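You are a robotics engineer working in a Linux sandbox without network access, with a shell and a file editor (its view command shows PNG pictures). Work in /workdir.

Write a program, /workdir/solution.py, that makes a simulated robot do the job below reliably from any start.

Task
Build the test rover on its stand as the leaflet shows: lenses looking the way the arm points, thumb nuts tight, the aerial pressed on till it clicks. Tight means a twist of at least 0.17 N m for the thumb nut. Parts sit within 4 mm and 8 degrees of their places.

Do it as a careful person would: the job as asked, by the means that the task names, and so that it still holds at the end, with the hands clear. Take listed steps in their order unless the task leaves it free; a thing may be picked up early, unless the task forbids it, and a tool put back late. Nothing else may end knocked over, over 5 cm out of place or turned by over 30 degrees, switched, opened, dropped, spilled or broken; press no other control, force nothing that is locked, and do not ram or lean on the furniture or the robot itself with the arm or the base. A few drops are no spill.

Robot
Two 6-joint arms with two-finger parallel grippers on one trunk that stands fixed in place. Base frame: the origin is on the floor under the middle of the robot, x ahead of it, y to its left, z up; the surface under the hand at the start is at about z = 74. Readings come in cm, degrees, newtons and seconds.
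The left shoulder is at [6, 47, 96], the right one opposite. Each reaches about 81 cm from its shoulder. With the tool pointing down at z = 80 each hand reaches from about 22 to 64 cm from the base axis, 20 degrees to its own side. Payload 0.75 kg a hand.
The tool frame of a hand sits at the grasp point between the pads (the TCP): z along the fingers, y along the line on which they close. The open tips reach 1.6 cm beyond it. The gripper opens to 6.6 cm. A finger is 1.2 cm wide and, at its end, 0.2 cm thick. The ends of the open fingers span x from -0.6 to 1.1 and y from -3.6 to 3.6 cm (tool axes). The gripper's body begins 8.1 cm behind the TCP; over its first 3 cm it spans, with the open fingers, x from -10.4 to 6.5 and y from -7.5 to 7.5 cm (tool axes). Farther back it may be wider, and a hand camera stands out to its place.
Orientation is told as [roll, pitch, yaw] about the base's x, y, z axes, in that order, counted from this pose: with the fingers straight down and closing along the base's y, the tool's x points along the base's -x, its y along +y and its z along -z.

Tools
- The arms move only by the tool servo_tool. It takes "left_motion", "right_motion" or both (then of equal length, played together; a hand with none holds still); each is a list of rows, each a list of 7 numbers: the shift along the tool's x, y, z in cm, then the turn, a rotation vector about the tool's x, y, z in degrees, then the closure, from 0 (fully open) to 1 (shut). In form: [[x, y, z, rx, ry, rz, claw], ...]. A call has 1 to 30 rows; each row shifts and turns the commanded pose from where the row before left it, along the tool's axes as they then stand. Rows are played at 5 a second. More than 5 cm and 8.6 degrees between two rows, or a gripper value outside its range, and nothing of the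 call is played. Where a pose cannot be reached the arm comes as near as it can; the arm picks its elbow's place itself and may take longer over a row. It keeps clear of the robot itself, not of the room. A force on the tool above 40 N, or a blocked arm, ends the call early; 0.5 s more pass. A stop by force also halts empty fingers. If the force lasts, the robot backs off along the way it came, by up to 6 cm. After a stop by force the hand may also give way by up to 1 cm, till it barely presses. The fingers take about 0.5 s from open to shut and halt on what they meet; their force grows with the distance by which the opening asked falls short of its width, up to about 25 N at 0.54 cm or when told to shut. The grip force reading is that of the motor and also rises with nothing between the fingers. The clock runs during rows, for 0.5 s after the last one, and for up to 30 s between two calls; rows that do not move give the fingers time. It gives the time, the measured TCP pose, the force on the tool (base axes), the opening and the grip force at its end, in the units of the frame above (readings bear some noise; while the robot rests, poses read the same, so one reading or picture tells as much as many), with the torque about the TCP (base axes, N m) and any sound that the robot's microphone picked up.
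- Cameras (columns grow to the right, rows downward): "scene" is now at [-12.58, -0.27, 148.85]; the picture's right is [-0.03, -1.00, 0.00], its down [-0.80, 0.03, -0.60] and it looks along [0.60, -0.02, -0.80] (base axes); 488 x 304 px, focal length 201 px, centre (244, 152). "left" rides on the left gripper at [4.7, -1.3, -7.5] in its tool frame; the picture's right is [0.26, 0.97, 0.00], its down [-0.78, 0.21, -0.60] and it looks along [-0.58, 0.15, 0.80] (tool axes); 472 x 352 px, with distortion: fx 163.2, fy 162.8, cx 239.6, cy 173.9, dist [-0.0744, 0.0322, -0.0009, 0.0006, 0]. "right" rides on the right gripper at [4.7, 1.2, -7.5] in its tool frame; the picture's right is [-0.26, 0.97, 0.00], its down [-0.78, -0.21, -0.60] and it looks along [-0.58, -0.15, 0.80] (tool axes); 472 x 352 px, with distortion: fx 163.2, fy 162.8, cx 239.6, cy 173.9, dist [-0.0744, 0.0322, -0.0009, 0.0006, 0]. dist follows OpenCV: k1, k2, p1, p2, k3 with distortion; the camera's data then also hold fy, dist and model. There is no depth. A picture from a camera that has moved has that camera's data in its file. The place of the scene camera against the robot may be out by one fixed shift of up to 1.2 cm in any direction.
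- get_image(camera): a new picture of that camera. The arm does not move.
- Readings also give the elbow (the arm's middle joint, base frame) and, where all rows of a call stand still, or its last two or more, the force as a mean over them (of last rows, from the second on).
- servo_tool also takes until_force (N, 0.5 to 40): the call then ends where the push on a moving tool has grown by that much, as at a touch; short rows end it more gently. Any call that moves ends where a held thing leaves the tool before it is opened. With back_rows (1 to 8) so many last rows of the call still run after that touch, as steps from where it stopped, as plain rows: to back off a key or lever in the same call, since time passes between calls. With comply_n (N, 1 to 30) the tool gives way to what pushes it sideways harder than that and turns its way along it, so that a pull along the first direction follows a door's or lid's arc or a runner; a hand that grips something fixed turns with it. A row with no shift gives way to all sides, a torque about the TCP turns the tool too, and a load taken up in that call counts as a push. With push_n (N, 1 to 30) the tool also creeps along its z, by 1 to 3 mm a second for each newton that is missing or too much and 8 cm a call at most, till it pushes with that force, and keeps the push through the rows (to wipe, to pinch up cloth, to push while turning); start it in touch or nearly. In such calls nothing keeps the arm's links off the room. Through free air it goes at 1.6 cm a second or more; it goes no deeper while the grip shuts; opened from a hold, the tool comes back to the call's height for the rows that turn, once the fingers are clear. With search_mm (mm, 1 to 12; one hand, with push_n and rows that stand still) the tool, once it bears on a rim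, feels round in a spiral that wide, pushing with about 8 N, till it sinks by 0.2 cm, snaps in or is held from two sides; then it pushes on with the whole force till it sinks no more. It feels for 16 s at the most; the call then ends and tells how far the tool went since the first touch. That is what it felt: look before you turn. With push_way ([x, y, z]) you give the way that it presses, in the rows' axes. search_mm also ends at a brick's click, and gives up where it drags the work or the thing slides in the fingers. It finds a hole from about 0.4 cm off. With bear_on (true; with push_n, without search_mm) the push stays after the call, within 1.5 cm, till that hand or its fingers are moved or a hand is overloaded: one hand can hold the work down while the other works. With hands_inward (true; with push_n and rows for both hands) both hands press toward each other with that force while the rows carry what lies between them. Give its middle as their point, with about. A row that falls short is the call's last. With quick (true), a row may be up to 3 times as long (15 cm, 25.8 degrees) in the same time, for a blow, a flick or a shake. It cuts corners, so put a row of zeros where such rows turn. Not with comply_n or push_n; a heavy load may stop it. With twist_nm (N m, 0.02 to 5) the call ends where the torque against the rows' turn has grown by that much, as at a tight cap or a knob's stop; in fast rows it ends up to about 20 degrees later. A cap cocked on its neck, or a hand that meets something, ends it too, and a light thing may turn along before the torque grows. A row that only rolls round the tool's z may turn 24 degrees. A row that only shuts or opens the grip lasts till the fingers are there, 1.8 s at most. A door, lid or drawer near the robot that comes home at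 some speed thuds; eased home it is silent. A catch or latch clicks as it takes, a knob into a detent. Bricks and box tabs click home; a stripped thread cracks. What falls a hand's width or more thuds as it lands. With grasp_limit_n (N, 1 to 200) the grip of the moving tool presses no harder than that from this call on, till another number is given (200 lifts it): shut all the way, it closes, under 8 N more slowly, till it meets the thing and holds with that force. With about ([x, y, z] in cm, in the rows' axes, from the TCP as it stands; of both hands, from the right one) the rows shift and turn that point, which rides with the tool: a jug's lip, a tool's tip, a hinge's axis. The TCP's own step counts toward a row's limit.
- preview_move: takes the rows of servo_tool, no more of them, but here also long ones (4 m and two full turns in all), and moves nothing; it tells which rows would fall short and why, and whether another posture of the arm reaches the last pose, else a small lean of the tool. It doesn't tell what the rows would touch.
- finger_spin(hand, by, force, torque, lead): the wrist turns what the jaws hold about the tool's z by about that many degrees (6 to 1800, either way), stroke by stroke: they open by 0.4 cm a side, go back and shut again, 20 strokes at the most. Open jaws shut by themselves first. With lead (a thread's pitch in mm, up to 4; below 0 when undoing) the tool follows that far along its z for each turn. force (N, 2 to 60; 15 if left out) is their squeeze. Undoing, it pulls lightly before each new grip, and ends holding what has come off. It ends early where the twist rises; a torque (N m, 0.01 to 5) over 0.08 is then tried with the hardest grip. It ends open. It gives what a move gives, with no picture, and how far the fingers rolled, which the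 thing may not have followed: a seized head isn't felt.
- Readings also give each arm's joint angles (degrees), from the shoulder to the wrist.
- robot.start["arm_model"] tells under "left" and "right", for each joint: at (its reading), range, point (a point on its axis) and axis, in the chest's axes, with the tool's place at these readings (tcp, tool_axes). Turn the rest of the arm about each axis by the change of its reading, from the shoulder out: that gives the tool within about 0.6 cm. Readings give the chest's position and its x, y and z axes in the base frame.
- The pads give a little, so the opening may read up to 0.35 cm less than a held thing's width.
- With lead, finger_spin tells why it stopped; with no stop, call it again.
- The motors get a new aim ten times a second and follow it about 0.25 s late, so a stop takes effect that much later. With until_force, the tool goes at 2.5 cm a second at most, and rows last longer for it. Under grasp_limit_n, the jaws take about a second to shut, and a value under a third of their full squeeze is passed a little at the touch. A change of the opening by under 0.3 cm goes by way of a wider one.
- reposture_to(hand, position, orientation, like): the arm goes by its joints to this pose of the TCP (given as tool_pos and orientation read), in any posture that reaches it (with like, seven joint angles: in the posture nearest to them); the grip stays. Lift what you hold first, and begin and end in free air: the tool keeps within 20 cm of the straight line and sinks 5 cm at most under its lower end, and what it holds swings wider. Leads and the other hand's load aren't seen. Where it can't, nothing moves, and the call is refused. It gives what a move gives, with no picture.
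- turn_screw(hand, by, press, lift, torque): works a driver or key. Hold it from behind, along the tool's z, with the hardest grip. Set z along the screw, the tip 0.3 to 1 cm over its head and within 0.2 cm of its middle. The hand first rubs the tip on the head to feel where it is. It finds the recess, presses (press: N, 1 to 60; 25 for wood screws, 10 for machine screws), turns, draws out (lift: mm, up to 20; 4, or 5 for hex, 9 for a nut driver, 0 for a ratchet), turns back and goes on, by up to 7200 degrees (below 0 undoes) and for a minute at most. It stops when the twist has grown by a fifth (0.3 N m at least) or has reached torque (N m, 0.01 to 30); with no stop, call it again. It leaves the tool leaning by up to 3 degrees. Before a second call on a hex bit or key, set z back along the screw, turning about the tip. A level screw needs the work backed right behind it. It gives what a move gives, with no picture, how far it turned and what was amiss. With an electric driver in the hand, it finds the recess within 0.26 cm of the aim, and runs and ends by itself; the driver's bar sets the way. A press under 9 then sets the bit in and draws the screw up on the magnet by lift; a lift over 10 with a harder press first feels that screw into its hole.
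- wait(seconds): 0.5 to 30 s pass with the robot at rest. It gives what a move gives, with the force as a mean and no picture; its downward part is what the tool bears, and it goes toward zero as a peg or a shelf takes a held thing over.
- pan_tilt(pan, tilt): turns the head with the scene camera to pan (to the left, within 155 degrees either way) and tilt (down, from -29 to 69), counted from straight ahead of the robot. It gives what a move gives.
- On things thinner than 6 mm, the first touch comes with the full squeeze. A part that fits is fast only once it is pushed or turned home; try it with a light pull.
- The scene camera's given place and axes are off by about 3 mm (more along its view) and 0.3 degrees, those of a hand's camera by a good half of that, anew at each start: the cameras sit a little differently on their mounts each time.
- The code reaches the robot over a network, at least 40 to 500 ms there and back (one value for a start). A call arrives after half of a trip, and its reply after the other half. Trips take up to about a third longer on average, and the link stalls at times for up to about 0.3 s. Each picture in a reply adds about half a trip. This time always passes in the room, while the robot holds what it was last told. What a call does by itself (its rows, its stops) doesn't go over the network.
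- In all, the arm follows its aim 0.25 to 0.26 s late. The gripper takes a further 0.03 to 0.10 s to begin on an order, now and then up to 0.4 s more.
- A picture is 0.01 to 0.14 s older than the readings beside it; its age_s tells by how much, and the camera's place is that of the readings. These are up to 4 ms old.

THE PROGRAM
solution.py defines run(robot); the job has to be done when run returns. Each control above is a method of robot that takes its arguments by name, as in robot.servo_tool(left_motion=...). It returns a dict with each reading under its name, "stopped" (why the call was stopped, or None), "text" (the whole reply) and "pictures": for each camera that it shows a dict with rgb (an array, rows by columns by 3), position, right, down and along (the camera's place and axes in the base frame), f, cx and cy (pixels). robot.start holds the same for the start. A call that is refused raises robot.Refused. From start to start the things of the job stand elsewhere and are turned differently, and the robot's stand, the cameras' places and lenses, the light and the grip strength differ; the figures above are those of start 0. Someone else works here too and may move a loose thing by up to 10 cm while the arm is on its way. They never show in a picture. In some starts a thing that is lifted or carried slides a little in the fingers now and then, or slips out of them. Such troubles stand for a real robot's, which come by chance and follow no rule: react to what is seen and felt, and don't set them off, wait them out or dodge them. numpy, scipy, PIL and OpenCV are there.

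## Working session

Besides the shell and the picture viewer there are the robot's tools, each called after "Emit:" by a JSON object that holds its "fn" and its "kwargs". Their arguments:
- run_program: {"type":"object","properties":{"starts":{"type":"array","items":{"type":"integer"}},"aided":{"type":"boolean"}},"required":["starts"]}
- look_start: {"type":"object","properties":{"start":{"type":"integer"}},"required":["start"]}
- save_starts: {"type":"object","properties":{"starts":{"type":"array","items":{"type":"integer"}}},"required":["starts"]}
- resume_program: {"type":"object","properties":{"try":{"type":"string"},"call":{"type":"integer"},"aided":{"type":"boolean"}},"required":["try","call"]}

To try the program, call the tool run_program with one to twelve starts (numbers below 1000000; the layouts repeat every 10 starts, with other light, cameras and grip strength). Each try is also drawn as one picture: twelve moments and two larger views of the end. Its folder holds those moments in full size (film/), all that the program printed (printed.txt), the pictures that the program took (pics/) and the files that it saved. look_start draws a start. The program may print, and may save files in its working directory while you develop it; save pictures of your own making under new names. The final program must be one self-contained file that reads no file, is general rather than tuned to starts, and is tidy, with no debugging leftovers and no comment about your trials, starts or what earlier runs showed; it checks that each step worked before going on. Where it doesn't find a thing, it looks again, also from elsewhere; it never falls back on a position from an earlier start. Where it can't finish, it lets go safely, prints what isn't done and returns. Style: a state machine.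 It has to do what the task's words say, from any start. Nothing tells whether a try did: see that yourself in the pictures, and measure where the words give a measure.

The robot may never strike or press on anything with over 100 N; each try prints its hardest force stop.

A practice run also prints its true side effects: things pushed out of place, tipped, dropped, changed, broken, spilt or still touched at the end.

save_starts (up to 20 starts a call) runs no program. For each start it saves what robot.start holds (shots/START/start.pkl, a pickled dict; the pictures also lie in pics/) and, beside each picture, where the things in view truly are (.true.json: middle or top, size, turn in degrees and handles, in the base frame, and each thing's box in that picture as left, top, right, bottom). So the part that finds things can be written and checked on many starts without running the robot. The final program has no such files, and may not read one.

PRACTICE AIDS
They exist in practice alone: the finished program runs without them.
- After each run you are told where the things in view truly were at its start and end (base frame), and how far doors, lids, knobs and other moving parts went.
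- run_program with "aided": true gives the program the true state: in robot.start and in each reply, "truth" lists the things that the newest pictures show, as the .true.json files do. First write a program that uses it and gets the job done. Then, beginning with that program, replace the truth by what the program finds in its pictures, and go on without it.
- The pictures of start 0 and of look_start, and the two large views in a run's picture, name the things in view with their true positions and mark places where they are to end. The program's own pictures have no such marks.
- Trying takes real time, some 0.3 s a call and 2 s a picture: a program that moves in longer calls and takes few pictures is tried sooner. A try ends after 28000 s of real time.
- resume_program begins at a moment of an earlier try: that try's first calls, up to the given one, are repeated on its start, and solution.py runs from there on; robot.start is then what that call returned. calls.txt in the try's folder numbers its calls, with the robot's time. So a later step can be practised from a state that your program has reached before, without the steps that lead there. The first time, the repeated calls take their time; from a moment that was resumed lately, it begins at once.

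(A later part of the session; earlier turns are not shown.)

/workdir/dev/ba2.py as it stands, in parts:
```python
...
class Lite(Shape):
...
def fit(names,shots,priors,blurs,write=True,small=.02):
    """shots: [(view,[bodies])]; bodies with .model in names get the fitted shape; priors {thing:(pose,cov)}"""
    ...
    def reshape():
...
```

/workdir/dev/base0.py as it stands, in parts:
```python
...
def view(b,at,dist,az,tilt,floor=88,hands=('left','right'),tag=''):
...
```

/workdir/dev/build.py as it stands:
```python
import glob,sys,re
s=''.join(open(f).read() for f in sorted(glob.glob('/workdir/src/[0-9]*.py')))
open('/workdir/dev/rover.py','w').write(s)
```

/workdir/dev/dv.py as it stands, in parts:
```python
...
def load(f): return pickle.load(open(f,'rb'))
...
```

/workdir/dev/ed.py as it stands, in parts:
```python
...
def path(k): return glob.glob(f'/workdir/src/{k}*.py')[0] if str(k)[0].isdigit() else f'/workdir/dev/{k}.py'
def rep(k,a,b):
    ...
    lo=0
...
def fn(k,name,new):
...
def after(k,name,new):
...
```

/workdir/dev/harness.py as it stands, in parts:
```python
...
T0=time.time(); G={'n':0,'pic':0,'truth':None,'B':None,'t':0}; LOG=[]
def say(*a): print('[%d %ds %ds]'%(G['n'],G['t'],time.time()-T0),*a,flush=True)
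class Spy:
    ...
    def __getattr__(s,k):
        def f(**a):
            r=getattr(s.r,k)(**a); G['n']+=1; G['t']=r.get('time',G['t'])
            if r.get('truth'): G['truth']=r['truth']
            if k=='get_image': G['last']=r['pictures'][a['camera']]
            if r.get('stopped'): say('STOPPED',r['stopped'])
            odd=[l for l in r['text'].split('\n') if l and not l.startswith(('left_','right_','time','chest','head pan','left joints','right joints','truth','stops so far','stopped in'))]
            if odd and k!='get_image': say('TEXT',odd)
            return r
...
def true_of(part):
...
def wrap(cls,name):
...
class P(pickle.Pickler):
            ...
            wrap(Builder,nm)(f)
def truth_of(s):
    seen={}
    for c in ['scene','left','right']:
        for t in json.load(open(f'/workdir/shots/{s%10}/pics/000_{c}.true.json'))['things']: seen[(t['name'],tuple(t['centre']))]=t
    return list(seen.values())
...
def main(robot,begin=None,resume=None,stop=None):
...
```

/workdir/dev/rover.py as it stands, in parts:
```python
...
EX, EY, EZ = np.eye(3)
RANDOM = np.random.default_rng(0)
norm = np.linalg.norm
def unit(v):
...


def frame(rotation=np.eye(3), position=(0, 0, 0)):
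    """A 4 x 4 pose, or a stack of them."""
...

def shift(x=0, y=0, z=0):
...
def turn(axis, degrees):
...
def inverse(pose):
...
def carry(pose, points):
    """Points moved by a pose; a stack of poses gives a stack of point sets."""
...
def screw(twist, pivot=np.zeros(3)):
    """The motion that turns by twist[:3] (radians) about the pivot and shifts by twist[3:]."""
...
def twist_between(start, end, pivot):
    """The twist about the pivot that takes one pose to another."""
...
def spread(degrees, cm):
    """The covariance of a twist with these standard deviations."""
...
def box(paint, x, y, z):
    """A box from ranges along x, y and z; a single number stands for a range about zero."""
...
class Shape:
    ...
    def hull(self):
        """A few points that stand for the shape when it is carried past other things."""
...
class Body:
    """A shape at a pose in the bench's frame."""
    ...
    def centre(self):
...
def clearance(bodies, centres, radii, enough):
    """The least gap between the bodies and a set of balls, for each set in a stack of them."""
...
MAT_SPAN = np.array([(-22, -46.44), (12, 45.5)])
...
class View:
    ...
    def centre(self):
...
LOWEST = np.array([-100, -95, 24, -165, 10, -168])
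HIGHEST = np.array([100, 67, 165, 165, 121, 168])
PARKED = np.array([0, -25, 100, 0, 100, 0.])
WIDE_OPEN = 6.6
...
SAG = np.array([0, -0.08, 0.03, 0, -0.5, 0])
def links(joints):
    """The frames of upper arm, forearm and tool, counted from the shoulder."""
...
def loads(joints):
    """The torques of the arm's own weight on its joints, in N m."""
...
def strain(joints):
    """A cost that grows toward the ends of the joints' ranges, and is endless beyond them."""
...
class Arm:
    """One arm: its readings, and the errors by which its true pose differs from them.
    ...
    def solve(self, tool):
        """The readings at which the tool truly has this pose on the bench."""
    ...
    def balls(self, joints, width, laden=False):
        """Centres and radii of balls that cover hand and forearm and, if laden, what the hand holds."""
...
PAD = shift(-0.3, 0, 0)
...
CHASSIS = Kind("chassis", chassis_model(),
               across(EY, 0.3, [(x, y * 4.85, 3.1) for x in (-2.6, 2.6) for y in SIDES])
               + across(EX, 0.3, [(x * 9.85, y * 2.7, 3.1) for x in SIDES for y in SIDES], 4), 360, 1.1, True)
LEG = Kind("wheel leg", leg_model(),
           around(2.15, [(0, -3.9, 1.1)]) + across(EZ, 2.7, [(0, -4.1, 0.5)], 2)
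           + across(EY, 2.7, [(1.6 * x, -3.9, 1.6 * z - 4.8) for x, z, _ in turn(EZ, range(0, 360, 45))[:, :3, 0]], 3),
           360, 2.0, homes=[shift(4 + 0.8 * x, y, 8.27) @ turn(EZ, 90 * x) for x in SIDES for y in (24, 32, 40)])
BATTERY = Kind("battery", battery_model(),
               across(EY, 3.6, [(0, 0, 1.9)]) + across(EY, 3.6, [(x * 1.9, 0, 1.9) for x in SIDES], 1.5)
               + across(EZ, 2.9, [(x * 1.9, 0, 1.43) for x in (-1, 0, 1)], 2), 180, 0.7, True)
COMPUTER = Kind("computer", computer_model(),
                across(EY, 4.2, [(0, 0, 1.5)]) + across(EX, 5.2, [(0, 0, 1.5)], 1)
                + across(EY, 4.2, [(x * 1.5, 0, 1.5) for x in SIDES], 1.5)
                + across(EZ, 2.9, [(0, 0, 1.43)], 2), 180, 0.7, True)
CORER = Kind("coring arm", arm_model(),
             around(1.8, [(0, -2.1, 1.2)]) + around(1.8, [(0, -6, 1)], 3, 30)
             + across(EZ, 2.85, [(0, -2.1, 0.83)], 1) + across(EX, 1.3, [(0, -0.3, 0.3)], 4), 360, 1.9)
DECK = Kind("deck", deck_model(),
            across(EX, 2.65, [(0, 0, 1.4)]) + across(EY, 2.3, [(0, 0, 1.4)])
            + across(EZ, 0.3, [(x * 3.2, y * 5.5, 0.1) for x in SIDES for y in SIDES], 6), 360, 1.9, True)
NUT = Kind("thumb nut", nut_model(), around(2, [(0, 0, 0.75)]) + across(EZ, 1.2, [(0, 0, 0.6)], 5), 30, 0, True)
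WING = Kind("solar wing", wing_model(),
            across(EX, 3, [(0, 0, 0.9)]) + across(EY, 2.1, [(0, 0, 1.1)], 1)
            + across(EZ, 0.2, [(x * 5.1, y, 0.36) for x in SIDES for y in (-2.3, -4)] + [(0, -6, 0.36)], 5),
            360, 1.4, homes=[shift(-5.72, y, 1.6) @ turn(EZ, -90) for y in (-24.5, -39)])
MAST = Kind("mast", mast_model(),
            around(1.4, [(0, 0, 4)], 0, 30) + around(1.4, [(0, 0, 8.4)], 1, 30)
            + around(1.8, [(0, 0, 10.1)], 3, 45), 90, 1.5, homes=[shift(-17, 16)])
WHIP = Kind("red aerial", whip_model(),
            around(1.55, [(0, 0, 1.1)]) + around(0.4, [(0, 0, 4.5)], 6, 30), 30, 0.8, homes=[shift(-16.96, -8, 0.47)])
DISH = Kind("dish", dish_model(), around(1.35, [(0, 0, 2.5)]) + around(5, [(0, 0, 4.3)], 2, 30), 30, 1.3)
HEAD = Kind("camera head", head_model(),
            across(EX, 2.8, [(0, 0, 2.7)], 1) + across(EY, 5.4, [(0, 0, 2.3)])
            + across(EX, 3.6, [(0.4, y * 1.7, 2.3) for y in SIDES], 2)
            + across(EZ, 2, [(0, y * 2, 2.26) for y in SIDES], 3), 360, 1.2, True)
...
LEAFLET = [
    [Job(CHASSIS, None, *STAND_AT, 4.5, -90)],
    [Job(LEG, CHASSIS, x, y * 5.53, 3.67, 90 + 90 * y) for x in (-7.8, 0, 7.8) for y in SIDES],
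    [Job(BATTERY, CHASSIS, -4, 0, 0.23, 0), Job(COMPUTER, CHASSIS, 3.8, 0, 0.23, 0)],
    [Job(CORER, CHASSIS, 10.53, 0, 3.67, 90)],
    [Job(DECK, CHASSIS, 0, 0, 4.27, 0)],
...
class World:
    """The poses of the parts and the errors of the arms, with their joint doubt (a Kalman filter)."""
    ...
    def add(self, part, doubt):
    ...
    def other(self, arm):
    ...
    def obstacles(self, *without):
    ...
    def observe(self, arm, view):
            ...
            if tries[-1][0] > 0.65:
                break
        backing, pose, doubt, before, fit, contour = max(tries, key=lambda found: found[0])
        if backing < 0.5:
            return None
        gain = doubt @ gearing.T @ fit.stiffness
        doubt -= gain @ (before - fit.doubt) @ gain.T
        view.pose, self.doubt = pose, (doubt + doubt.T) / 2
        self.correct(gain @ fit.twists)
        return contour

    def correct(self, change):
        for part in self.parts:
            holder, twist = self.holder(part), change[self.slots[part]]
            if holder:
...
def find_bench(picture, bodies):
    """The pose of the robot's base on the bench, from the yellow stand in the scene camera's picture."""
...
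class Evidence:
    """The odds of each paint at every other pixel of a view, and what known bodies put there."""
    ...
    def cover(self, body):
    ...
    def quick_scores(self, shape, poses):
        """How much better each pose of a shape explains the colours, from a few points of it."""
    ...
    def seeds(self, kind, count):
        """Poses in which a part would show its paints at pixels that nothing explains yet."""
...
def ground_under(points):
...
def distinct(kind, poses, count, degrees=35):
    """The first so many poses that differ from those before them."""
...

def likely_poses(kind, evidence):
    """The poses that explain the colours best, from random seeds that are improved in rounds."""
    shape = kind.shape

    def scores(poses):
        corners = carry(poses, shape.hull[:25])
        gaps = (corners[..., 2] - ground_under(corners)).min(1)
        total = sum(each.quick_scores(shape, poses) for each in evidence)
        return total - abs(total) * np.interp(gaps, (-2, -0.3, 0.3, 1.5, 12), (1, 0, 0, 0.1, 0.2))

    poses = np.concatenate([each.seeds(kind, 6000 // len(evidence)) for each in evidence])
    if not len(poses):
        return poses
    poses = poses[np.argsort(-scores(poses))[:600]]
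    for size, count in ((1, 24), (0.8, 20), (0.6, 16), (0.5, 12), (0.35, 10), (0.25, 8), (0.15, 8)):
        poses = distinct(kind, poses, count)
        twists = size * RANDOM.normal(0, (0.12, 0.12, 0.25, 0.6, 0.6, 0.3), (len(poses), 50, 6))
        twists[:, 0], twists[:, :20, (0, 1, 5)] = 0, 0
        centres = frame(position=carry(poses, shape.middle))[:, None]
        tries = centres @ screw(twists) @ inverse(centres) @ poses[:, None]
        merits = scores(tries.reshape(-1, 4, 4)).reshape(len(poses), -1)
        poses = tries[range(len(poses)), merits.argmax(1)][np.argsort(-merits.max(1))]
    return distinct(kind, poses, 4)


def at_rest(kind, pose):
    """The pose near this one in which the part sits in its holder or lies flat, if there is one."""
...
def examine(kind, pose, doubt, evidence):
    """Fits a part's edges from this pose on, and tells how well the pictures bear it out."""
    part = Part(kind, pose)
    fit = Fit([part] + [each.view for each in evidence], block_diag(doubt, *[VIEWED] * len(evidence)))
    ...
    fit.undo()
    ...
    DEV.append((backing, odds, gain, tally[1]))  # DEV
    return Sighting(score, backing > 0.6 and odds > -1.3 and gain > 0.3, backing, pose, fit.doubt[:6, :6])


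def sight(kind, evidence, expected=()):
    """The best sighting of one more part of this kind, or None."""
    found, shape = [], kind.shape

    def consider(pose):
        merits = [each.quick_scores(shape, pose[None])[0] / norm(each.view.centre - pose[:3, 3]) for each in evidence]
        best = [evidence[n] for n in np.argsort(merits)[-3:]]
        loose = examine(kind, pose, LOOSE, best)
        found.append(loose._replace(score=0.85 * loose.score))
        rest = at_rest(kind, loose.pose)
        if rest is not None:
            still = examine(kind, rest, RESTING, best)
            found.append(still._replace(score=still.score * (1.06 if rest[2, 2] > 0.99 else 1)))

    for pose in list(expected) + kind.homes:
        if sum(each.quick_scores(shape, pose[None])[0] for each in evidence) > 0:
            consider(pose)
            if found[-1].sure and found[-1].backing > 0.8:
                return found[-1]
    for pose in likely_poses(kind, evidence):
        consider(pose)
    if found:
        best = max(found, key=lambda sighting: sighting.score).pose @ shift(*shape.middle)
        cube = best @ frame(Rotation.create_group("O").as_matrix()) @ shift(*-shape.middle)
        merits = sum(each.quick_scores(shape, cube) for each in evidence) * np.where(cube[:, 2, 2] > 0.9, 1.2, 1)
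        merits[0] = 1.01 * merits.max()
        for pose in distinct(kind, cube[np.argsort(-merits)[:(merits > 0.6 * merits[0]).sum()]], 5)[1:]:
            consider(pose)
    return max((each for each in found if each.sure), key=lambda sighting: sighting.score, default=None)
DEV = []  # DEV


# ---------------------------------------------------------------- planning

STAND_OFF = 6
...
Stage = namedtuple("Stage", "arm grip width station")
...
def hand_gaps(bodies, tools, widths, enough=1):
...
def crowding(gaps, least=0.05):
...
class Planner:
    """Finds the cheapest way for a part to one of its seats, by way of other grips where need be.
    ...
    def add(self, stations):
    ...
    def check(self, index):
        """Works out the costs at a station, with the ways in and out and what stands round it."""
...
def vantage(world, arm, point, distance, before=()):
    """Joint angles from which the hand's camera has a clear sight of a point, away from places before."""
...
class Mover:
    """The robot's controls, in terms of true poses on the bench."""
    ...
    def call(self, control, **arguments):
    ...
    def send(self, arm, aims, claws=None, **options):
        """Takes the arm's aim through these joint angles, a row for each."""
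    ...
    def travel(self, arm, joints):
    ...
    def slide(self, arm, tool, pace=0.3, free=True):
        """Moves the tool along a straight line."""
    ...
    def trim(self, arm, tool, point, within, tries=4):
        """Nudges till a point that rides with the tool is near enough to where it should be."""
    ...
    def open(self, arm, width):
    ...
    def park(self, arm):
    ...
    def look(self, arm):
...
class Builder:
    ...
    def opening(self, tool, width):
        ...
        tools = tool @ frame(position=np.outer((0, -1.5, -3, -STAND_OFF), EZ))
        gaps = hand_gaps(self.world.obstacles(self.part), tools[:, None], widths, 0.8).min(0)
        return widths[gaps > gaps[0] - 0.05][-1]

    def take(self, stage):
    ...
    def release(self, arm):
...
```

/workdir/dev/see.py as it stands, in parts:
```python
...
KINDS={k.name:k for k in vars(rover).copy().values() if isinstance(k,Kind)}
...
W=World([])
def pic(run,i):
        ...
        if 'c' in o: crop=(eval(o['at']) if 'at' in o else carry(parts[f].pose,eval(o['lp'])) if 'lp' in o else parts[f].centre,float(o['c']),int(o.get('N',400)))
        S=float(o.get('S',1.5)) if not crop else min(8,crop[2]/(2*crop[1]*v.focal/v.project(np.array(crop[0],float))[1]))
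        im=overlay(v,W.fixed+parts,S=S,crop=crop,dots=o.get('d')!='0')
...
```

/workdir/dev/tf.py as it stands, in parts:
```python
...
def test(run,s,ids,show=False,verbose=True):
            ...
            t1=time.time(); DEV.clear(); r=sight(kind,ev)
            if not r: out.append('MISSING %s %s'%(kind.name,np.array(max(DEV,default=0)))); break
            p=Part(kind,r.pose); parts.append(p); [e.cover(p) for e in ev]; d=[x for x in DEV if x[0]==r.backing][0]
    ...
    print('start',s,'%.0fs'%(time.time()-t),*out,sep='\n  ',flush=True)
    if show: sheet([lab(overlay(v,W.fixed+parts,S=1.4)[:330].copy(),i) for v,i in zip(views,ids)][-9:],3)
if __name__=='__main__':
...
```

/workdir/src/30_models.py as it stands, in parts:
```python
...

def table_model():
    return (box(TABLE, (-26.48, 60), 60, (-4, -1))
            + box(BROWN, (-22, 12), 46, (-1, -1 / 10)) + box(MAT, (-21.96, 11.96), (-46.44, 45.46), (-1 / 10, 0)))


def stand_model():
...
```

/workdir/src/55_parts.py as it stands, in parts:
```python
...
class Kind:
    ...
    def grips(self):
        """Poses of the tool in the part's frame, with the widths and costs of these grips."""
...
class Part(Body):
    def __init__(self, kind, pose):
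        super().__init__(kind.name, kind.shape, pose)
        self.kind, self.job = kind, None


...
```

```bash
cd /workdir/dev && cat > /tmp/e.py <<'EOF'
from ed import *
fn(65,'likely_poses','''
def likely_poses(kind, seeds, evidence):
    """The poses that explain the colours best, from seeds that are improved in rounds."""
    shape = kind.shape

    def scores(poses):
        corners = carry(poses, shape.hull[:25])
        gaps = (corners[..., 2] - ground_under(corners)).min(1)
        total = sum(each.quick_scores(shape, poses) for each in evidence)
        return total - abs(total) * np.interp(gaps, (-2, -0.3, 0.3, 1.5, 12), (1, 0, 0, 0.1, 0.2))

    if not len(seeds):
        return seeds
    poses = seeds[np.argsort(-scores(seeds))[:600]]
    for size, count in ((1, 24), (0.8, 20), (0.6, 16), (0.5, 12), (0.35, 10), (0.25, 8), (0.15, 8)):
        poses = distinct(kind, poses, count)
        twists = size * RANDOM.normal(0, (0.12, 0.12, 0.25, 0.6, 0.6, 0.3), (len(poses), 50, 6))
        twists[:, 0], twists[:, :20, (0, 1, 5)] = 0, 0
        centres = frame(position=carry(poses, shape.middle))[:, None]
        tries = centres @ screw(twists) @ inverse(centres) @ poses[:, None]
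        merits = scores(tries.reshape(-1, 4, 4)).reshape(len(poses), -1)
        poses = tries[range(len(poses)), merits.argmax(1)][np.argsort(-merits.max(1))]
    return distinct(kind, poses, 4)
''')
fn(65,'sight','''
def sight(kind, evidence, expected=()):
    """The best sighting of one more part of this kind, or None."""
    found, shape = [], kind.shape

    def clearest(pose):
        merits = [each.quick_scores(shape, pose[None])[0] / norm(each.view.centre - pose[:3, 3]) for each in evidence]
        return [evidence[n] for n in np.argsort(merits)[-3:] if merits[n] > 0]

    def consider(poses):
        for pose, some in zip(poses, map(clearest, poses)):
            if some:
                loose = examine(kind, pose, LOOSE, some)
                found.append(loose._replace(score=0.85 * loose.score))
                rest = at_rest(kind, loose.pose)
                if rest is not None:
                    still = examine(kind, rest, RESTING, some)
                    found.append(still._replace(score=still.score * (1.1 if rest[2, 2] > 0.99 else 1)))

    def best():
        return max(found, key=lambda sighting: (sighting.sure, sighting.score), default=None)

    for home, some in zip(kind.homes, map(clearest, kind.homes)):
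        sighting = some and examine(kind, home, RESTING, some)
        if sighting and sighting.sure and sighting.backing > 0.75:
            return sighting
    consider(expected)
    consider(likely_poses(kind, np.concatenate([each.seeds(kind, 6000 // len(evidence)) for each in evidence]), evidence))
    if found:
        pivots = frame(position=RANDOM.uniform(shape.low, shape.high, (80, 1, 3)))
        turned = best().pose @ pivots @ frame(Rotation.create_group("O").as_matrix()[1:]) @ inverse(pivots)
        consider(likely_poses(kind, turned.reshape(-1, 4, 4), clearest(best().pose) or evidence))
    return best()
''')
rep(65,"odds > -1.3 and gain > 0.3","odds > -1.3 and gain > max(2.4 - 3 * backing, 0)")
rep('tf',"if not r:","if not r or not r.sure:")
rep('tf',"    if show:","    pickle.dump([(p.name,p.pose) for p in parts],open(run+'/found.pkl','wb'))\n    if show:")
rep(30,"45.46","46.00")
rep(50,"[100, 67, 165, 165","[100, 67, 150, 165")
EOF
PYTHONPATH=. python3 /tmp/e.py; python3 tf.py 018 14 15 > /tmp/o1 & sleep 2; python3 tf.py 018 16 19 10; wait; cat /tmp/o1
cat > t1.py <<'EOF'
from see import *
import ba2
for s in (10,14,15,16,19):
    run='/workdir/runs/018_start%d'%s; shots=[]; pri={}
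    bodies=[Body(b.name[:-6],b.shape,b.pose) for b in W.fixed]+[Part(KINDS[n],p) for n,p in load(run+'/found.pkl')]
    bodies[0].model='table'
    for b in bodies[4:]: pri[b]=(b.pose,spread(.5,.1))
    pri[bodies[1]]=(np.eye(4),RESTING); pri[bodies[2]]=(np.eye(4),RESTING)
    for i in range(1,13): v=pic(run,i)[0]; shots.append((v,bodies)); pri[v]=(v.pose,spread(.5,.3))
    ba2.fit(['table'],shots,pri,(2,2,1.5,1,.8),write=False); print(bodies[1].pose[:3,3],bodies[2].pose[:3,3])
EOF
python3 t1.py | grep -v unsure
```

```text
start
  16
  14s
  thumb nut [10.3  0.6  0.6] sc 318 [ 0.69 -0.05  2.76 52.  ] n15 1.0s tilt 0
  thumb nut [-0.3 46.4  0.2] sc 250 [ 0.62 -0.04  2.91 44.  ] n9 0.7s tilt 121
start
  19
  14s
  dish [-24.2  12.    1.1] sc 1937 [  0.76  -0.38   2.77 113.  ] n8 1.1s est-true [-0.22 -0.88 -0.24] yaw 73/-12 tilt 24/0
  thumb nut [-2.4 47.4 -0.4] sc 443 [ 0.69  0.02  3.26 54.  ] n13 1.1s tilt 0
  thumb nut [-0.3 48.3 -0.4] sc 345 [ 0.62  0.01  3.31 42.  ] n13 1.1s tilt 180
start
  10
  12s
  MISSING thumb nut [ 0.46 -0.11  2.67 53.  ]
start
  14
  19s
  solar wing [ -8.8 -30.4   1.1] sc 7811 [  0.65  -0.27   2.81 338.  ] n14 2.0s est-true [ 0.32  0.02 -0.28] yaw 67/-112 tilt 170/12
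  solar wing [-17.9 -47.8   0.8] sc 6706 [  0.77  -0.32   2.84 238.44] n12 1.5s est-true [-0.   0.2  0.6] yaw 91/-88 tilt 168/11
  MISSING mast [  0.73  -0.95   1.81 184.63]
  MISSING thumb nut [ 0.57  0.03  3.14 47.  ]
start
  15
  14s
  solar wing [ -9.  -39.6   0.9] sc 8653 [  0.88  -0.68   2.44 931.07] n17 1.9s est-true [ 0.11  0.1  -0.81] yaw 84/84 tilt 11/3
  thumb nut [-11.9  11.    0.6] sc 265 [ 0.67 -0.49  1.26 59.  ] n12 0.9s tilt 0
  thumb nut [-11.9   7.5   0.6] sc 417 [ 0.63 -0.03  2.72 50.  ] n14 1.0s tilt 0
backing 0.736
    return (box(TABLE, (-26.49, 60), 60, (-4, -1))
            + box(BROWN, (-22, 12), 46, (-1, -1 / 10)) + box(MAT, (-21.96, 12.01), (-46.63, 45.62), (-1 / 10, 0)))
[ 0.02 -0.04 -0.03] [ 0.08  0.04 -0.06]
backing 0.853
    return (box(TABLE, (-26.51, 60), 60, (-4, -1))
            + box(BROWN, (-22, 12), 46, (-1, -1 / 10)) + box(MAT, (-21.98, 11.94), (-46.53, 45.60), (-1 / 10, 0)))
[-0.01 -0.    0.02] [-0.03  0.09  0.09]
backing 0.806
    return (box(TABLE, (-26.50, 60), 60, (-4, -1))
            + box(BROWN, (-22, 12), 46, (-1, -1 / 10)) + box(MAT, (-21.98, 11.94), (-46.50, 45.60), (-1 / 10, 0)))
[-0.01 -0.   -0.01] [0.05 0.09 0.06]
backing 0.816
    return (box(TABLE, (-26.49, 60), 60, (-4, -1))
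            + box(BROWN, (-22, 12), 46, (-1, -1 / 10)) + box(MAT, (-21.97, 12.03), (-46.54, 45.55), (-1 / 10, 0)))
[0.03 0.02 0.03] [ 0.19  0.08 -0.01]
backing 0.815
    return (box(TABLE, (-26.49, 60), 60, (-4, -1))
            + box(BROWN, (-22, 12), 46, (-1, -1 / 10)) + box(MAT, (-21.99, 12.03), (-46.54, 45.72), (-1 / 10, 0)))
[0.03 0.02 0.02] [0.2  0.09 0.02]
```

```bash
cd /workdir/dev && cat > /tmp/e.py <<'EOF'
from ed import *
fn(30,'table_model','''
def table_model():
    return (box(TABLE, (-26.5, 60), 60, (-4, -1)) + box(BROWN, *MAT_SPAN.T, (-1, -0.1))
            + box(MAT, *MAT_SPAN.T, (-0.1, 0)))
''')
rep(30,"-46.44","-46.5")
rep(55,"self.kind, self.job = kind, None","self.kind, self.job, self.misses = kind, None, 0")
after(60,'World.add','''
    def remove(self, part):
        gone = self.slots.pop(part)
        self.parts.remove(part)
        self.doubt = np.delete(np.delete(self.doubt, gone, 0), gone, 1)
        for thing, slot in self.slots.items():
            if slot.start > gone.start:
                self.slots[thing] = slice(slot.start - 6, slot.stop - 6)

    def lacks(self, kind):
        return sum(job.kind is kind for step in LEAFLET for job in step) - sum(part.kind is kind for part in self.parts)
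''')
rep(60,"""        self.correct(gain @ fit.twists)
""","""        self.correct(gain @ fit.twists)
        for part in parts:
            backing, count = contour.backing(part)
            if count > 20:
                part.misses = part.misses + (backing < 0.35) if backing < 0.55 else 0
""")
rep(65,"""        if sighting and sighting.sure and sighting.backing > 0.75:
            return sighting
""","""        if sighting and sighting.sure:
            found.append(sighting._replace(score=1.2 * sighting.score))
            if sighting.backing > 0.75:
                return sighting
""")
after(75,'Mover.call','''
    def anchor(self, arm):
        """Gives the arm an aim that is known exactly, which relative rows alone cannot."""
        arm.aim, arm.bias = arm.joints + SAG * loads(arm.joints), np.zeros(6)
        tool = arm.shoulder @ links(arm.aim)[2]
        angles = Rotation.from_matrix(tool[:3, :3] * (-1, 1, -1)).as_euler("xyz", degrees=True)
        self.call("reposture_to", hand=arm.side, position=tool[:3, 3].tolist(), orientation=angles.tolist())
''')
open('/workdir/src/78_scout.py','w').write('''

class Scout:
    """Looks for parts with the hands' cameras, and adds them to the world."""

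    BY_SIZE = CHASSIS, DECK, WING, LEG, BATTERY, COMPUTER, CORER, DISH, MAST, WHIP, HEAD, NUT
    ROUND = (-16, 10), (4, 12), (4, 38), (-6, 26), (-16, 40)

    def __init__(self, mover):
        self.mover, self.world, self.hints = mover, mover.world, []

    def view(self, point, distance, before=()):
        """A list with one view of a point, or an empty one."""
        free = [arm for arm in self.world.arms if not arm.part]
        for arm in sorted(free, key=lambda arm: norm(arm.root[:3, 3] - point) + 0.3 * norm(arm.tool[:3, 3] - point)):
            goal = vantage(self.world, arm, point, distance, [view.centre for view in before])
            if goal is not None:
                self.mover.park(self.world.other(arm))
                self.mover.travel(arm, goal)
                self.mover.open(arm, WIDE_OPEN)
                contour = self.mover.look(arm)
                return [contour.view] if contour else []
        return []

    def admit(self, kind, sighting):
        part = Part(kind, sighting.pose)
        self.world.add(part, 4 * sighting.doubt + spread(0.5, 0.05))
        return part

    def sweep(self):
        """Looks over the whole bench for all that is missing."""
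        views = [view for side in (1, -1) for x, y in self.ROUND
                 for view in self.view(RANDOM.normal((x, side * y, 1), (1, 2, 0)), 31)]
        evidence = [Evidence(view, self.world.obstacles()) for view in views]
        for kind in self.BY_SIZE if views else ():
            while self.world.lacks(kind):
                sighting = sight(kind, evidence)
                if not (sighting and sighting.sure):
                    self.hints += [Part(kind, sighting.pose)] if sighting else []
                    break
                part = self.admit(kind, sighting)
                for each in evidence:
                    each.cover(part)

    def inspect(self, hint):
        """Looks closely, from several sides, for a part that may be near this one. Gives it, or None."""
        views, evidence, sighting = [], [], None
        for distance in (24, 23, 27, 33):
            near = sighting and sighting.sure
            views += self.view(carry(sighting.pose if near else hint.pose, hint.shape.middle), distance, views)
            evidence += [Evidence(view, self.world.obstacles()) for view in views[len(evidence):]]
            if len(views) > 1:
                sighting = sight(hint.kind, evidence, [hint.pose])
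                if sighting and sighting.sure and (near or sighting.backing > 0.75):
                    break
        return self.admit(hint.kind, sighting) if sighting and sighting.sure else None
''')
after(80,'Builder.planner','''
    def survey(self):
        picture, fixed = self.robot.start["pictures"]["scene"], World([]).fixed
        for pan in (0, -20, 20, None):
            base = find_bench(picture, fixed)
            if base is not None:
                break
            if pan is None:
                print("Not done: the stand was not found, so nothing is built.")
                return None
            self.robot.pan_tilt(pan=pan, tilt=48)
            picture = self.robot.get_image(camera="scene")["pictures"]["scene"]
        self.world = World([Arm(side, self.robot.start, base) for side in ("left", "right")])
        self.mover = Mover(self.robot, self.world)
        self.scout = Scout(self.mover)
        for arm in self.world.arms:
            self.mover.anchor(arm)
            self.mover.look(arm)
        self.scout.sweep()
        return self.choose
''')
rep(80,"hand_gaps(self.world.obstacles(self.part), tools[:, None], widths, 0.8).min(0)","hand_gaps(self.world.obstacles(), tools[:, None], widths, 0.8).min(0)")
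rep(80,"return widths[gaps > gaps[0] - 0.05][-1]","return widths[gaps > gaps.max() - 0.05][-1]")
rep('harness',"def truth_of(s):","""@wrap(Scout,'admit')
def _(old,s,kind,g):
    p=old(s,kind,g); say('  admit',kind.name,p.centre.round(1),'%.2f'%g.backing,true_of(p) or 'up %.2f'%p.pose[2,2]); return p
def truth_of(s):""")
rep('harness',"if r.get('truth'): G['truth']=r['truth']","""if r.get('truth'):
                old=[t for t in G['truth'] or [] if t['name'] not in [x['name'] for x in r['truth']] or (t['name'] in('wheel leg','solar wing') and t not in r['truth'])]; G['truth']=r['truth']+old[:30]""")
EOF
PYTHONPATH=. python3 /tmp/e.py; python3 build.py; cd ..; cat > solution.py <<'EOF'
import sys; sys.path.insert(0,'/workdir/dev')
from harness import *
def stiff(b):
    w,m=b.world,b.mover; a=w.arms[1]; log=[]; m.park(w.arms[0]); m.open(a,4)
    tools=shift(-16.96,-14,2.5)@turn(EZ,range(0,360,15))@turn(EY,180)@PAD
    c=strain(a.solve(tools))+abs(a.solve(tools)[:,5])/100+crowding(hand_gaps(w.parts,tools,4.)); T=tools[c.argmin()]
    m.travel(a,a.solve(T@shift(z=-6))); m.look(a); m.slide(a,T); m.trim(a,T,T[:3,3],.1); m.open(a,0); q0=a.aim
    def rec(t): log.append((t,a.aim,a.joints,m.reply['right_contact_force'],m.reply['right_moment'],m.reply['right_joint angles']))
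    for j,s in enumerate((1,1,1,2,1,2)):
        for k in (1,2,3,0,-1,-2,-3,0):
            m.send(a,[q0+np.eye(6)[j]*k*s]*5); rec((j,k*s))
            if k==3 and j in(1,5): m.call('wait',seconds=4); rec((j,'w'))
    pickle.dump(log,open('stiff.pkl','wb')); m.open(a,4); m.slide(a,T@shift(z=-6))
def show(b,part):
    w,m=b.world,b.mover; b.part=part; P=Planner(w,part,[],[]); P.check(0); c=P.costs[0]+P.grip_costs; side,g=np.unravel_index(c.argmin(),c.shape)
    if np.isinf(c.min()): return say('no grip',part.name)
    a=w.arms[side]; o=w.other(a); m.park(o); home=part.pose; b.take(Stage(a,P.grips[g],P.widths[g],None)); T0=a.tool
    m.slide(a,shift(z=6)@T0); m.look(a); sg=1 if a.side=='left' else -1
    mid=(a.root+o.root)[:3,3]/2; at=np.array([mid[0]+30,mid[1]+3*sg,27])
    Ts=frame(Rotation.random(3000,random_state=1).as_matrix(),at); Ps=Ts@inverse(a.grip)
    c=strain(a.solve(Ts))+4*norm(Ps[:,:3,2]-unit((0,sg,.9)),axis=1)+3*np.maximum(sg*Ts[:,1,2]+.2,0); m.travel(a,a.solve(Ts[c.argmin()])); m.look(a); seen=[]; m.open(o,6.6)
    for k in range(3):
        p=part.pose[:3,3]; C=frame(Rotation.random(6000,random_state=k).as_matrix(),p)@shift(z=-14)@turn(EX,-18); Ts=C@inverse(o.mount); q=o.solve(Ts); d=unit(C[:,:3,3]-p)
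        c=strain(q)+abs(q-o.joints).max(1)/100+6*abs(d@part.pose[:3,2]-(-.9,-.1,-.2)[k])+sum(4*np.maximum(d@e,0)**2 for e in seen[1:])
        A,r=a.balls(a.joints,a.width,True)
        for i in np.argsort(c)[:300]:
            B,s=o.balls(q[i],6.6)
            if np.isfinite(c[i]) and (cdist(A,B)-r[:,None]-s).min()>2.5 and clearance(w.obstacles(part),B,s,3)>2.5: m.travel(o,q[i]); m.look(o); seen.append(d[i]); say('SHOWN',part.name,G['pic']); break
    m.park(o); m.travel(a,a.solve(shift(z=6)@T0)); m.slide(a,shift(z=.3)@T0,free=False); b.release(a)
def test(b):
    b.survey(); b.job=None
    if G['s']==11: stiff(b)
    for k in {11:(WING,WHIP,MAST,NUT),12:(DISH,HEAD,CORER,NUT,WHIP)}[G['s']]:
        try:
            for p in [p for p in b.world.parts if p.kind is k][:1+(k is NUT)]:
                b.world.remove(p); p=b.scout.inspect(p)
                if p: show(b,p)
        except Trouble as e:
            say('TROUBLE',e)
            for a in b.world.arms: a.part=None; b.mover.open(a,5); b.mover.slide(a,shift(z=4)@a.tool)
    return lambda:None
def run(robot): main(robot,test)
EOF
```

```text
(no output)
```

Emit:
{"fn": "run_program", "kwargs": {"starts": [11,12], "aided": true}}

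```text
start 11: the program ran to its end; ended at 396 s after 192 calls; force stops 1, the hardest at 50 N; side effects: none; picture: runs/019_start11/film.png
truly, at the start (base frame, cm): rover chassis middle [42.0, 35.0, 78.1], turned -90.0 degrees; wheel leg middle [56.8, 43.7, 80.4], turned -90.0 degrees; wheel leg middle [56.8, 35.7, 80.4], turned -90.0 degrees; wheel leg middle [58.4, 19.6, 79.8], turned -154.0 degrees; wheel leg middle [63.2, 43.7, 80.4], turned 90.0 degrees; wheel leg middle [63.2, 35.7, 80.4], turned 90.0 degrees; wheel leg middle [63.2, 27.7, 80.4], turned 90.0 degrees; rover battery middle [34.1, -34.8, 76.5], turned 20.0 degrees; rover computer middle [38.5, -25.3, 76.5], turned -90.0 degrees; rover deck middle [60.5, -30.3, 76.3], turned -90.0 degrees; solar wing middle [47.3, -20.8, 76.7], turned -90.0 degrees; solar wing middle [47.3, -35.3, 76.7], turned -90.0 degrees; camera mast middle [39.0, 19.7, 80.8], turned -90.0 degrees; camera head middle [45.6, 17.0, 76.7], turned -89.0 degrees; dish aerial middle [43.7, -1.5, 77.3], turned -88.0 degrees; coring arm middle [32.4, 15.9, 75.0], turned 61.0 degrees
truly, at the end (base frame, cm): rover chassis middle [42.0, 35.0, 78.1], turned -90.0 degrees; wheel leg middle [56.8, 43.7, 80.4], turned -90.0 degrees; wheel leg middle [56.8, 35.7, 80.4], turned -90.0 degrees; wheel leg middle [64.7, 21.6, 77.4], turned 9.0 degrees; wheel leg middle [63.2, 43.7, 80.4], turned 90.0 degrees; wheel leg middle [63.2, 35.7, 80.4], turned 90.0 degrees; wheel leg middle [63.2, 27.7, 80.4], turned 90.0 degrees; rover battery middle [34.1, -34.8, 76.5], turned 20.0 degrees; rover computer middle [38.5, -25.3, 76.5], turned -90.0 degrees; rover deck middle [60.5, -30.3, 76.3], turned -90.0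 degrees; solar wing middle [33.7, 4.1, 75.4], turned 155.0 degrees; camera mast middle [45.9, 22.3, 75.9], turned -58.0 degrees; camera head middle [45.6, 17.0, 76.7], turned -88.0 degrees; dish aerial middle [46.4, -2.1, 76.3], turned -97.0 degrees; coring arm middle [32.4, 15.9, 75.0], turned 61.0 degrees; thumb nut middle [64.2, 12.0, 75.9], turned 86.0 degrees

start 12: the program ran to its end; ended at 307 s after 165 calls; force stops 1, the hardest at 40 N; side effects: none; picture: runs/019_start12/film.png
truly, at the start (base frame, cm): rover chassis middle [40.4, 28.7, 78.1], turned -132.0 degrees; wheel leg middle [57.8, 41.3, 78.8], turned -177.0 degrees; wheel leg middle [47.7, 11.2, 79.8], turned 93.0 degrees; wheel leg middle [63.0, 9.1, 79.8], turned 167.0 degrees; wheel leg middle [63.2, 33.7, 80.4], turned 90.0 degrees; wheel leg middle [63.2, 25.7, 80.4], turned 90.0 degrees; wheel leg middle [63.2, 17.7, 80.4], turned 90.0 degrees; rover battery middle [36.6, -49.5, 76.5], turned -150.0 degrees; rover computer middle [44.0, -20.1, 76.5], turned -179.0 degrees; rover deck middle [60.5, -40.3, 76.3], turned -90.0 degrees; solar wing middle [47.3, -30.8, 76.7], turned -90.0 degrees; solar wing middle [47.3, -45.3, 76.7], turned -90.0 degrees; camera mast middle [39.0, 9.7, 80.8], turned -90.0 degrees; camera head middle [45.1, -7.4, 76.7], turned 86.0 degrees; dish aerial middle [34.8, -7.0, 77.3], turned 42.0 degrees; coring arm middle [35.7, -26.6, 75.9], turned -31.0 degrees
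truly, at the end (base frame, cm): rover chassis middle [40.4, 28.7, 78.1], turned -132.0 degrees; wheel leg middle [57.8, 41.3, 78.8], turned -177.0 degrees; wheel leg middle [47.4, 3.6, 77.4], turned -92.0 degrees; wheel leg middle [55.2, 8.9, 77.9], turned -51.0 degrees; wheel leg middle [63.2, 33.7, 80.4], turned 90.0 degrees; wheel leg middle [63.2, 25.7, 80.4], turned 90.0 degrees; wheel leg middle [63.2, 17.7, 80.4], turned 90.0 degrees; rover battery middle [36.6, -49.5, 76.5], turned -150.0 degrees; rover computer middle [44.0, -20.1, 76.5], turned -179.0 degrees; rover deck middle [60.5, -40.3, 76.3], turned -90.0 degrees; solar wing middle [47.3, -30.8, 76.7], turned -90.0 degrees; solar wing middle [47.3, -45.3, 76.7], turned -90.0 degrees; camera mast middle [39.0, 9.7, 80.8], turned -90.0 degrees; camera head middle [44.9, -7.6, 76.7], turned 85.0 degrees; dish aerial middle [34.6, -7.1, 77.3], turned 42.0 degrees; coring arm middle [35.9, -26.3, 75.9], turned -30.0 degrees
```

```bash
cd /workdir/dev && for s in 11 12; do ./lg 019s$s 0 300 140 | grep -E "SHOWN|TROUBLE|STOP|no grip|nut|TEXT" | awk '/SHOWN/{printf "%s/", $0; next} {print}'; done; ./lg 019s11 0 24 | grep travel | cut -c1-90| head -7; python3 - <<'EOF'
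from dv import *
def jac(q):
    T=links(q)[2]; return np.array([twist_between(T,links(q+1e-3*np.eye(6)[j])[2],T[:3,3])/np.radians(1e-3) for j in range(6)]).T
L=load('/workdir/runs/019_start11/stiff.pkl'); print(L[0][2])
last=None
for t,aim,q,F,M,ja in L:
    tau=-jac(q).T@np.r_[M,np.array(F)/100]
    if t[0]!=last: print('\nj',t[0],end=': '); last=t[0]
    print('%s: %.2f %.2f |'%(t[1],(aim-q)[t[0]],tau[t[0]]),end=' ')
EOF
```

```text
26 admit thumb nut [.3 16. 3.5] .61 up -.91
26 admit thumb nut [.6 17.1 .6] .64 up 1.00
104 SHOWN solar wing 20/105 TEXT ["left hand out of reach, approached as far as the arm can: row 17 (row 17: the arm would meet the robot's body; short by 1.6 cm an
107 SHOWN solar wing 21/108 TEXT ["left hand out of reach, approached as far as the arm can: row 19 (row 19: the arm would meet the robot's body; short by 1.3 cm an
109 TEXT ["left hand out of reach, approached as far as the arm can: row 1 (row 1: the arm would meet the robot's body; short by 1.8 cm and 
110 SHOWN solar wing 22/111 STOPPED stopped in row 7 (left hand): the force on the tool passed its limit at 50 N (the readings are from after the stop); the command
111 TEXT ['the left wrist leant on something, up to 12 N']
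111 TROUBLE stopped in row 7 (left hand): the force on the tool passed its limit at 50 N (the readings are from after the stop); the command
112 TEXT ['the left wrist leant on something, up to 4 N']
113 TEXT ['the left wrist leant on something, up to 4 N']
114 TEXT ['heard: thud']
136 SHOWN red aerial 29/138 SHOWN red aerial 30/164 SHOWN mast 38/165 TEXT ["right hand out of reach, approached as far as the arm can: row 10 (row 10: the arm would meet the robot's body; short by 1.7 cm a
166 TEXT ["right hand out of reach, approached as far as the arm can: row 1 (row 1: the arm would meet the robot's body; short by 2.9 cm and
167 SHOWN mast 39/168 TEXT ["right hand out of reach, approached as far as the arm can: row 1 (row 1: the arm would meet the robot's body; short by 1.2 cm and
170 SHOWN mast 40/171 TEXT ['right hand out of reach, approached as far as the arm can: row 7 (row 7: joint 5 at its end (1 is at the shoulder); short by 3.2 
172 TEXT ['right hand out of reach, approached as far as the arm can: row 3 (row 3: joint 5 at its end (1 is at the shoulder); short by 1.0 
180 TEXT ['right hand out of reach, approached as far as the arm can: row 1 (row 1: joint 5 at its end (1 is at the shoulder); short by 1.1 
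181 TEXT ['right hand out of reach, approached as far as the arm can: row 1 (row 1: joint 5 at its end (1 is at the shoulder); short by 3.2 
185 TEXT ['right hand out of reach, approached as far as the arm can: row 1 (row 1: joint 5 at its end (1 is at the shoulder); short by 1.3 
186 TEXT ['right hand out of reach, approached as far as the arm can: row 7 (row 7: joint 2 at its end (1 is at the shoulder); short by .8 c
188 TROUBLE no free path
192 TEXT ['right hand out of reach, approached as far as the arm can: row 1 (row 1: joint 2 at its end (1 is at the shoulder); short by 2.2 
26 admit thumb nut [6.6 17.8 .6] .63 up -1.00
42 SHOWN dish 19/44 SHOWN dish 20/46 SHOWN dish 21/71 SHOWN camera head 29/73 SHOWN camera head 30/75 SHOWN camera head 31/99 SHOWN coring arm 39/101 SHOWN coring arm 40/103 SHOWN coring arm 41/118 admit thumb nut [3.2 18.5 1.4] .62 up .90
126 STOPPED stopped in row 1 (left hand): the force on the tool passed its limit at 40 N (the readings are from after the stop); the command
126 TROUBLE stopped in row 1 (left hand): the force on the tool passed its limit at 40 N (the readings are from after the stop); the command
154 SHOWN red aerial 54/156 SHOWN red aerial 55/158 SHOWN red aerial 56/5 travel right [0 -25 100 0 100 55] dq [.15 .1 .2 -0. .45 .45]
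6 travel left [-40 21 76 -4 85 -35] dq [-.12 .75 .16 .15 .23 -.26]
8 travel left [-24 35 56 -9 79 -17] dq [.13 .24 .05 .07 -.11 .09]
10 travel left [-15 25 72 9 78 -12] dq [.07 -.35 .62 -.45 -.41 -.01]
12 travel left [-23 21 75 -5 87 -16] dq [-.34 .08 -.18 .3 .57 -.14]
14 travel left [-4 6 97 1 87 1] dq [.19 -.41 -.04 -.03 -.08 .21]
16 travel left [0 -25 100 0 100 1] dq [-.03 -.26 .02 -.26 -.36 -.16]
[50.77 42.03 81.86 -6.63 55.03  5.19]

j 0: 1: 0.71 1.13 | 2: 1.63 1.84 | 3: 2.58 3.11 | 0: -0.33 -0.41 | -1: -1.24 -1.25 | -2: -2.14 -3.05 | -3: -3.10 -3.62 | 0: -0.24 -0.75 | 
j 1: 1: 0.20 5.25 | 2: 0.67 6.30 | 3: 0.82 6.96 | w: 0.75 6.94 | 0: -2.05 -0.23 | -1: -3.03 -4.26 | -2: -3.85 -2.75 | -3: -4.76 -3.80 | 0: -1.63 1.91 | 
j 2: 1: 0.07 4.58 | 2: 0.69 5.26 | 3: 1.45 8.46 | 0: -1.17 -1.68 | -1: -1.68 -3.53 | -2: -2.18 -6.25 | -3: -2.65 -8.92 | 0: 0.08 1.63 | 
j 3: 2: 0.80 0.96 | 4: 1.12 1.07 | 6: 1.41 1.43 | 0: -1.15 -0.79 | -2: -1.07 -0.62 | -4: -1.24 -1.01 | -6: -1.06 -1.04 | 0: 0.39 0.17 | 
j 4: 1: 0.64 0.58 | 2: 1.50 1.07 | 3: 2.08 2.02 | 0: -0.97 -0.33 | -1: -1.82 -1.50 | -2: -2.66 -2.89 | -3: -2.88 -3.41 | 0: 0.00 -0.74 | 
j 5: 2: 0.50 0.21 | 4: 0.30 0.07 | 6: 0.49 0.11 | w: 0.53 0.09 | 0: -0.34 -0.14 | -2: -0.51 -0.17 | -4: -0.41 -0.10 | -6: -0.71 -0.12 | 0: 0.59 0.26 | 
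```

```bash
cd /workdir/dev && python3 see.py 019_start11 20 21 22 29 30 38 39 40 019_start12:19 20 21 29 30 31 39 40 41 54 55 56 c=4 lp=0,0,.5 N=380 n=5 d=0
```

```text
Traceback (most recent call last):
  File "/workdir/dev/see.py", line 16, in <module>
    im=overlay(v,W.fixed+parts,S=S,crop=crop,dots=o.get('d')!='0')
  File "/workdir/dev/dv.py", line 28, in overlay
    im=cv2.resize(gam(view.rgb[:,:,::-1]),None,fx=S,fy=S,interpolation=cv2.INTER_CUBIC)
cv2.error: OpenCV(4.12.0) /io/opencv/modules/imgproc/src/resize.cpp:4211: error: (-215:Assertion failed) inv_scale_x > 0 in function 'resize'
```

View /workdir/tmp/a.png

```text
The path /workdir/tmp/a.png does not exist. Please provide a valid path.
```

```bash
cd /workdir/dev && sed -i 's/v.focal\/v.project(np.array(crop\[0\],float))\[1\]/v.focal\/abs(v.project(np.array(crop[0],float))[1])/' see.py && python3 see.py 019_start11 20 21 22 29 30 38 39 40 019_start12:19 20 21 29 30 31 39 40 41 54 55 56 c=4 lp=0,0,.5 N=380 n=5 d=0
```

```text
(no output)
```

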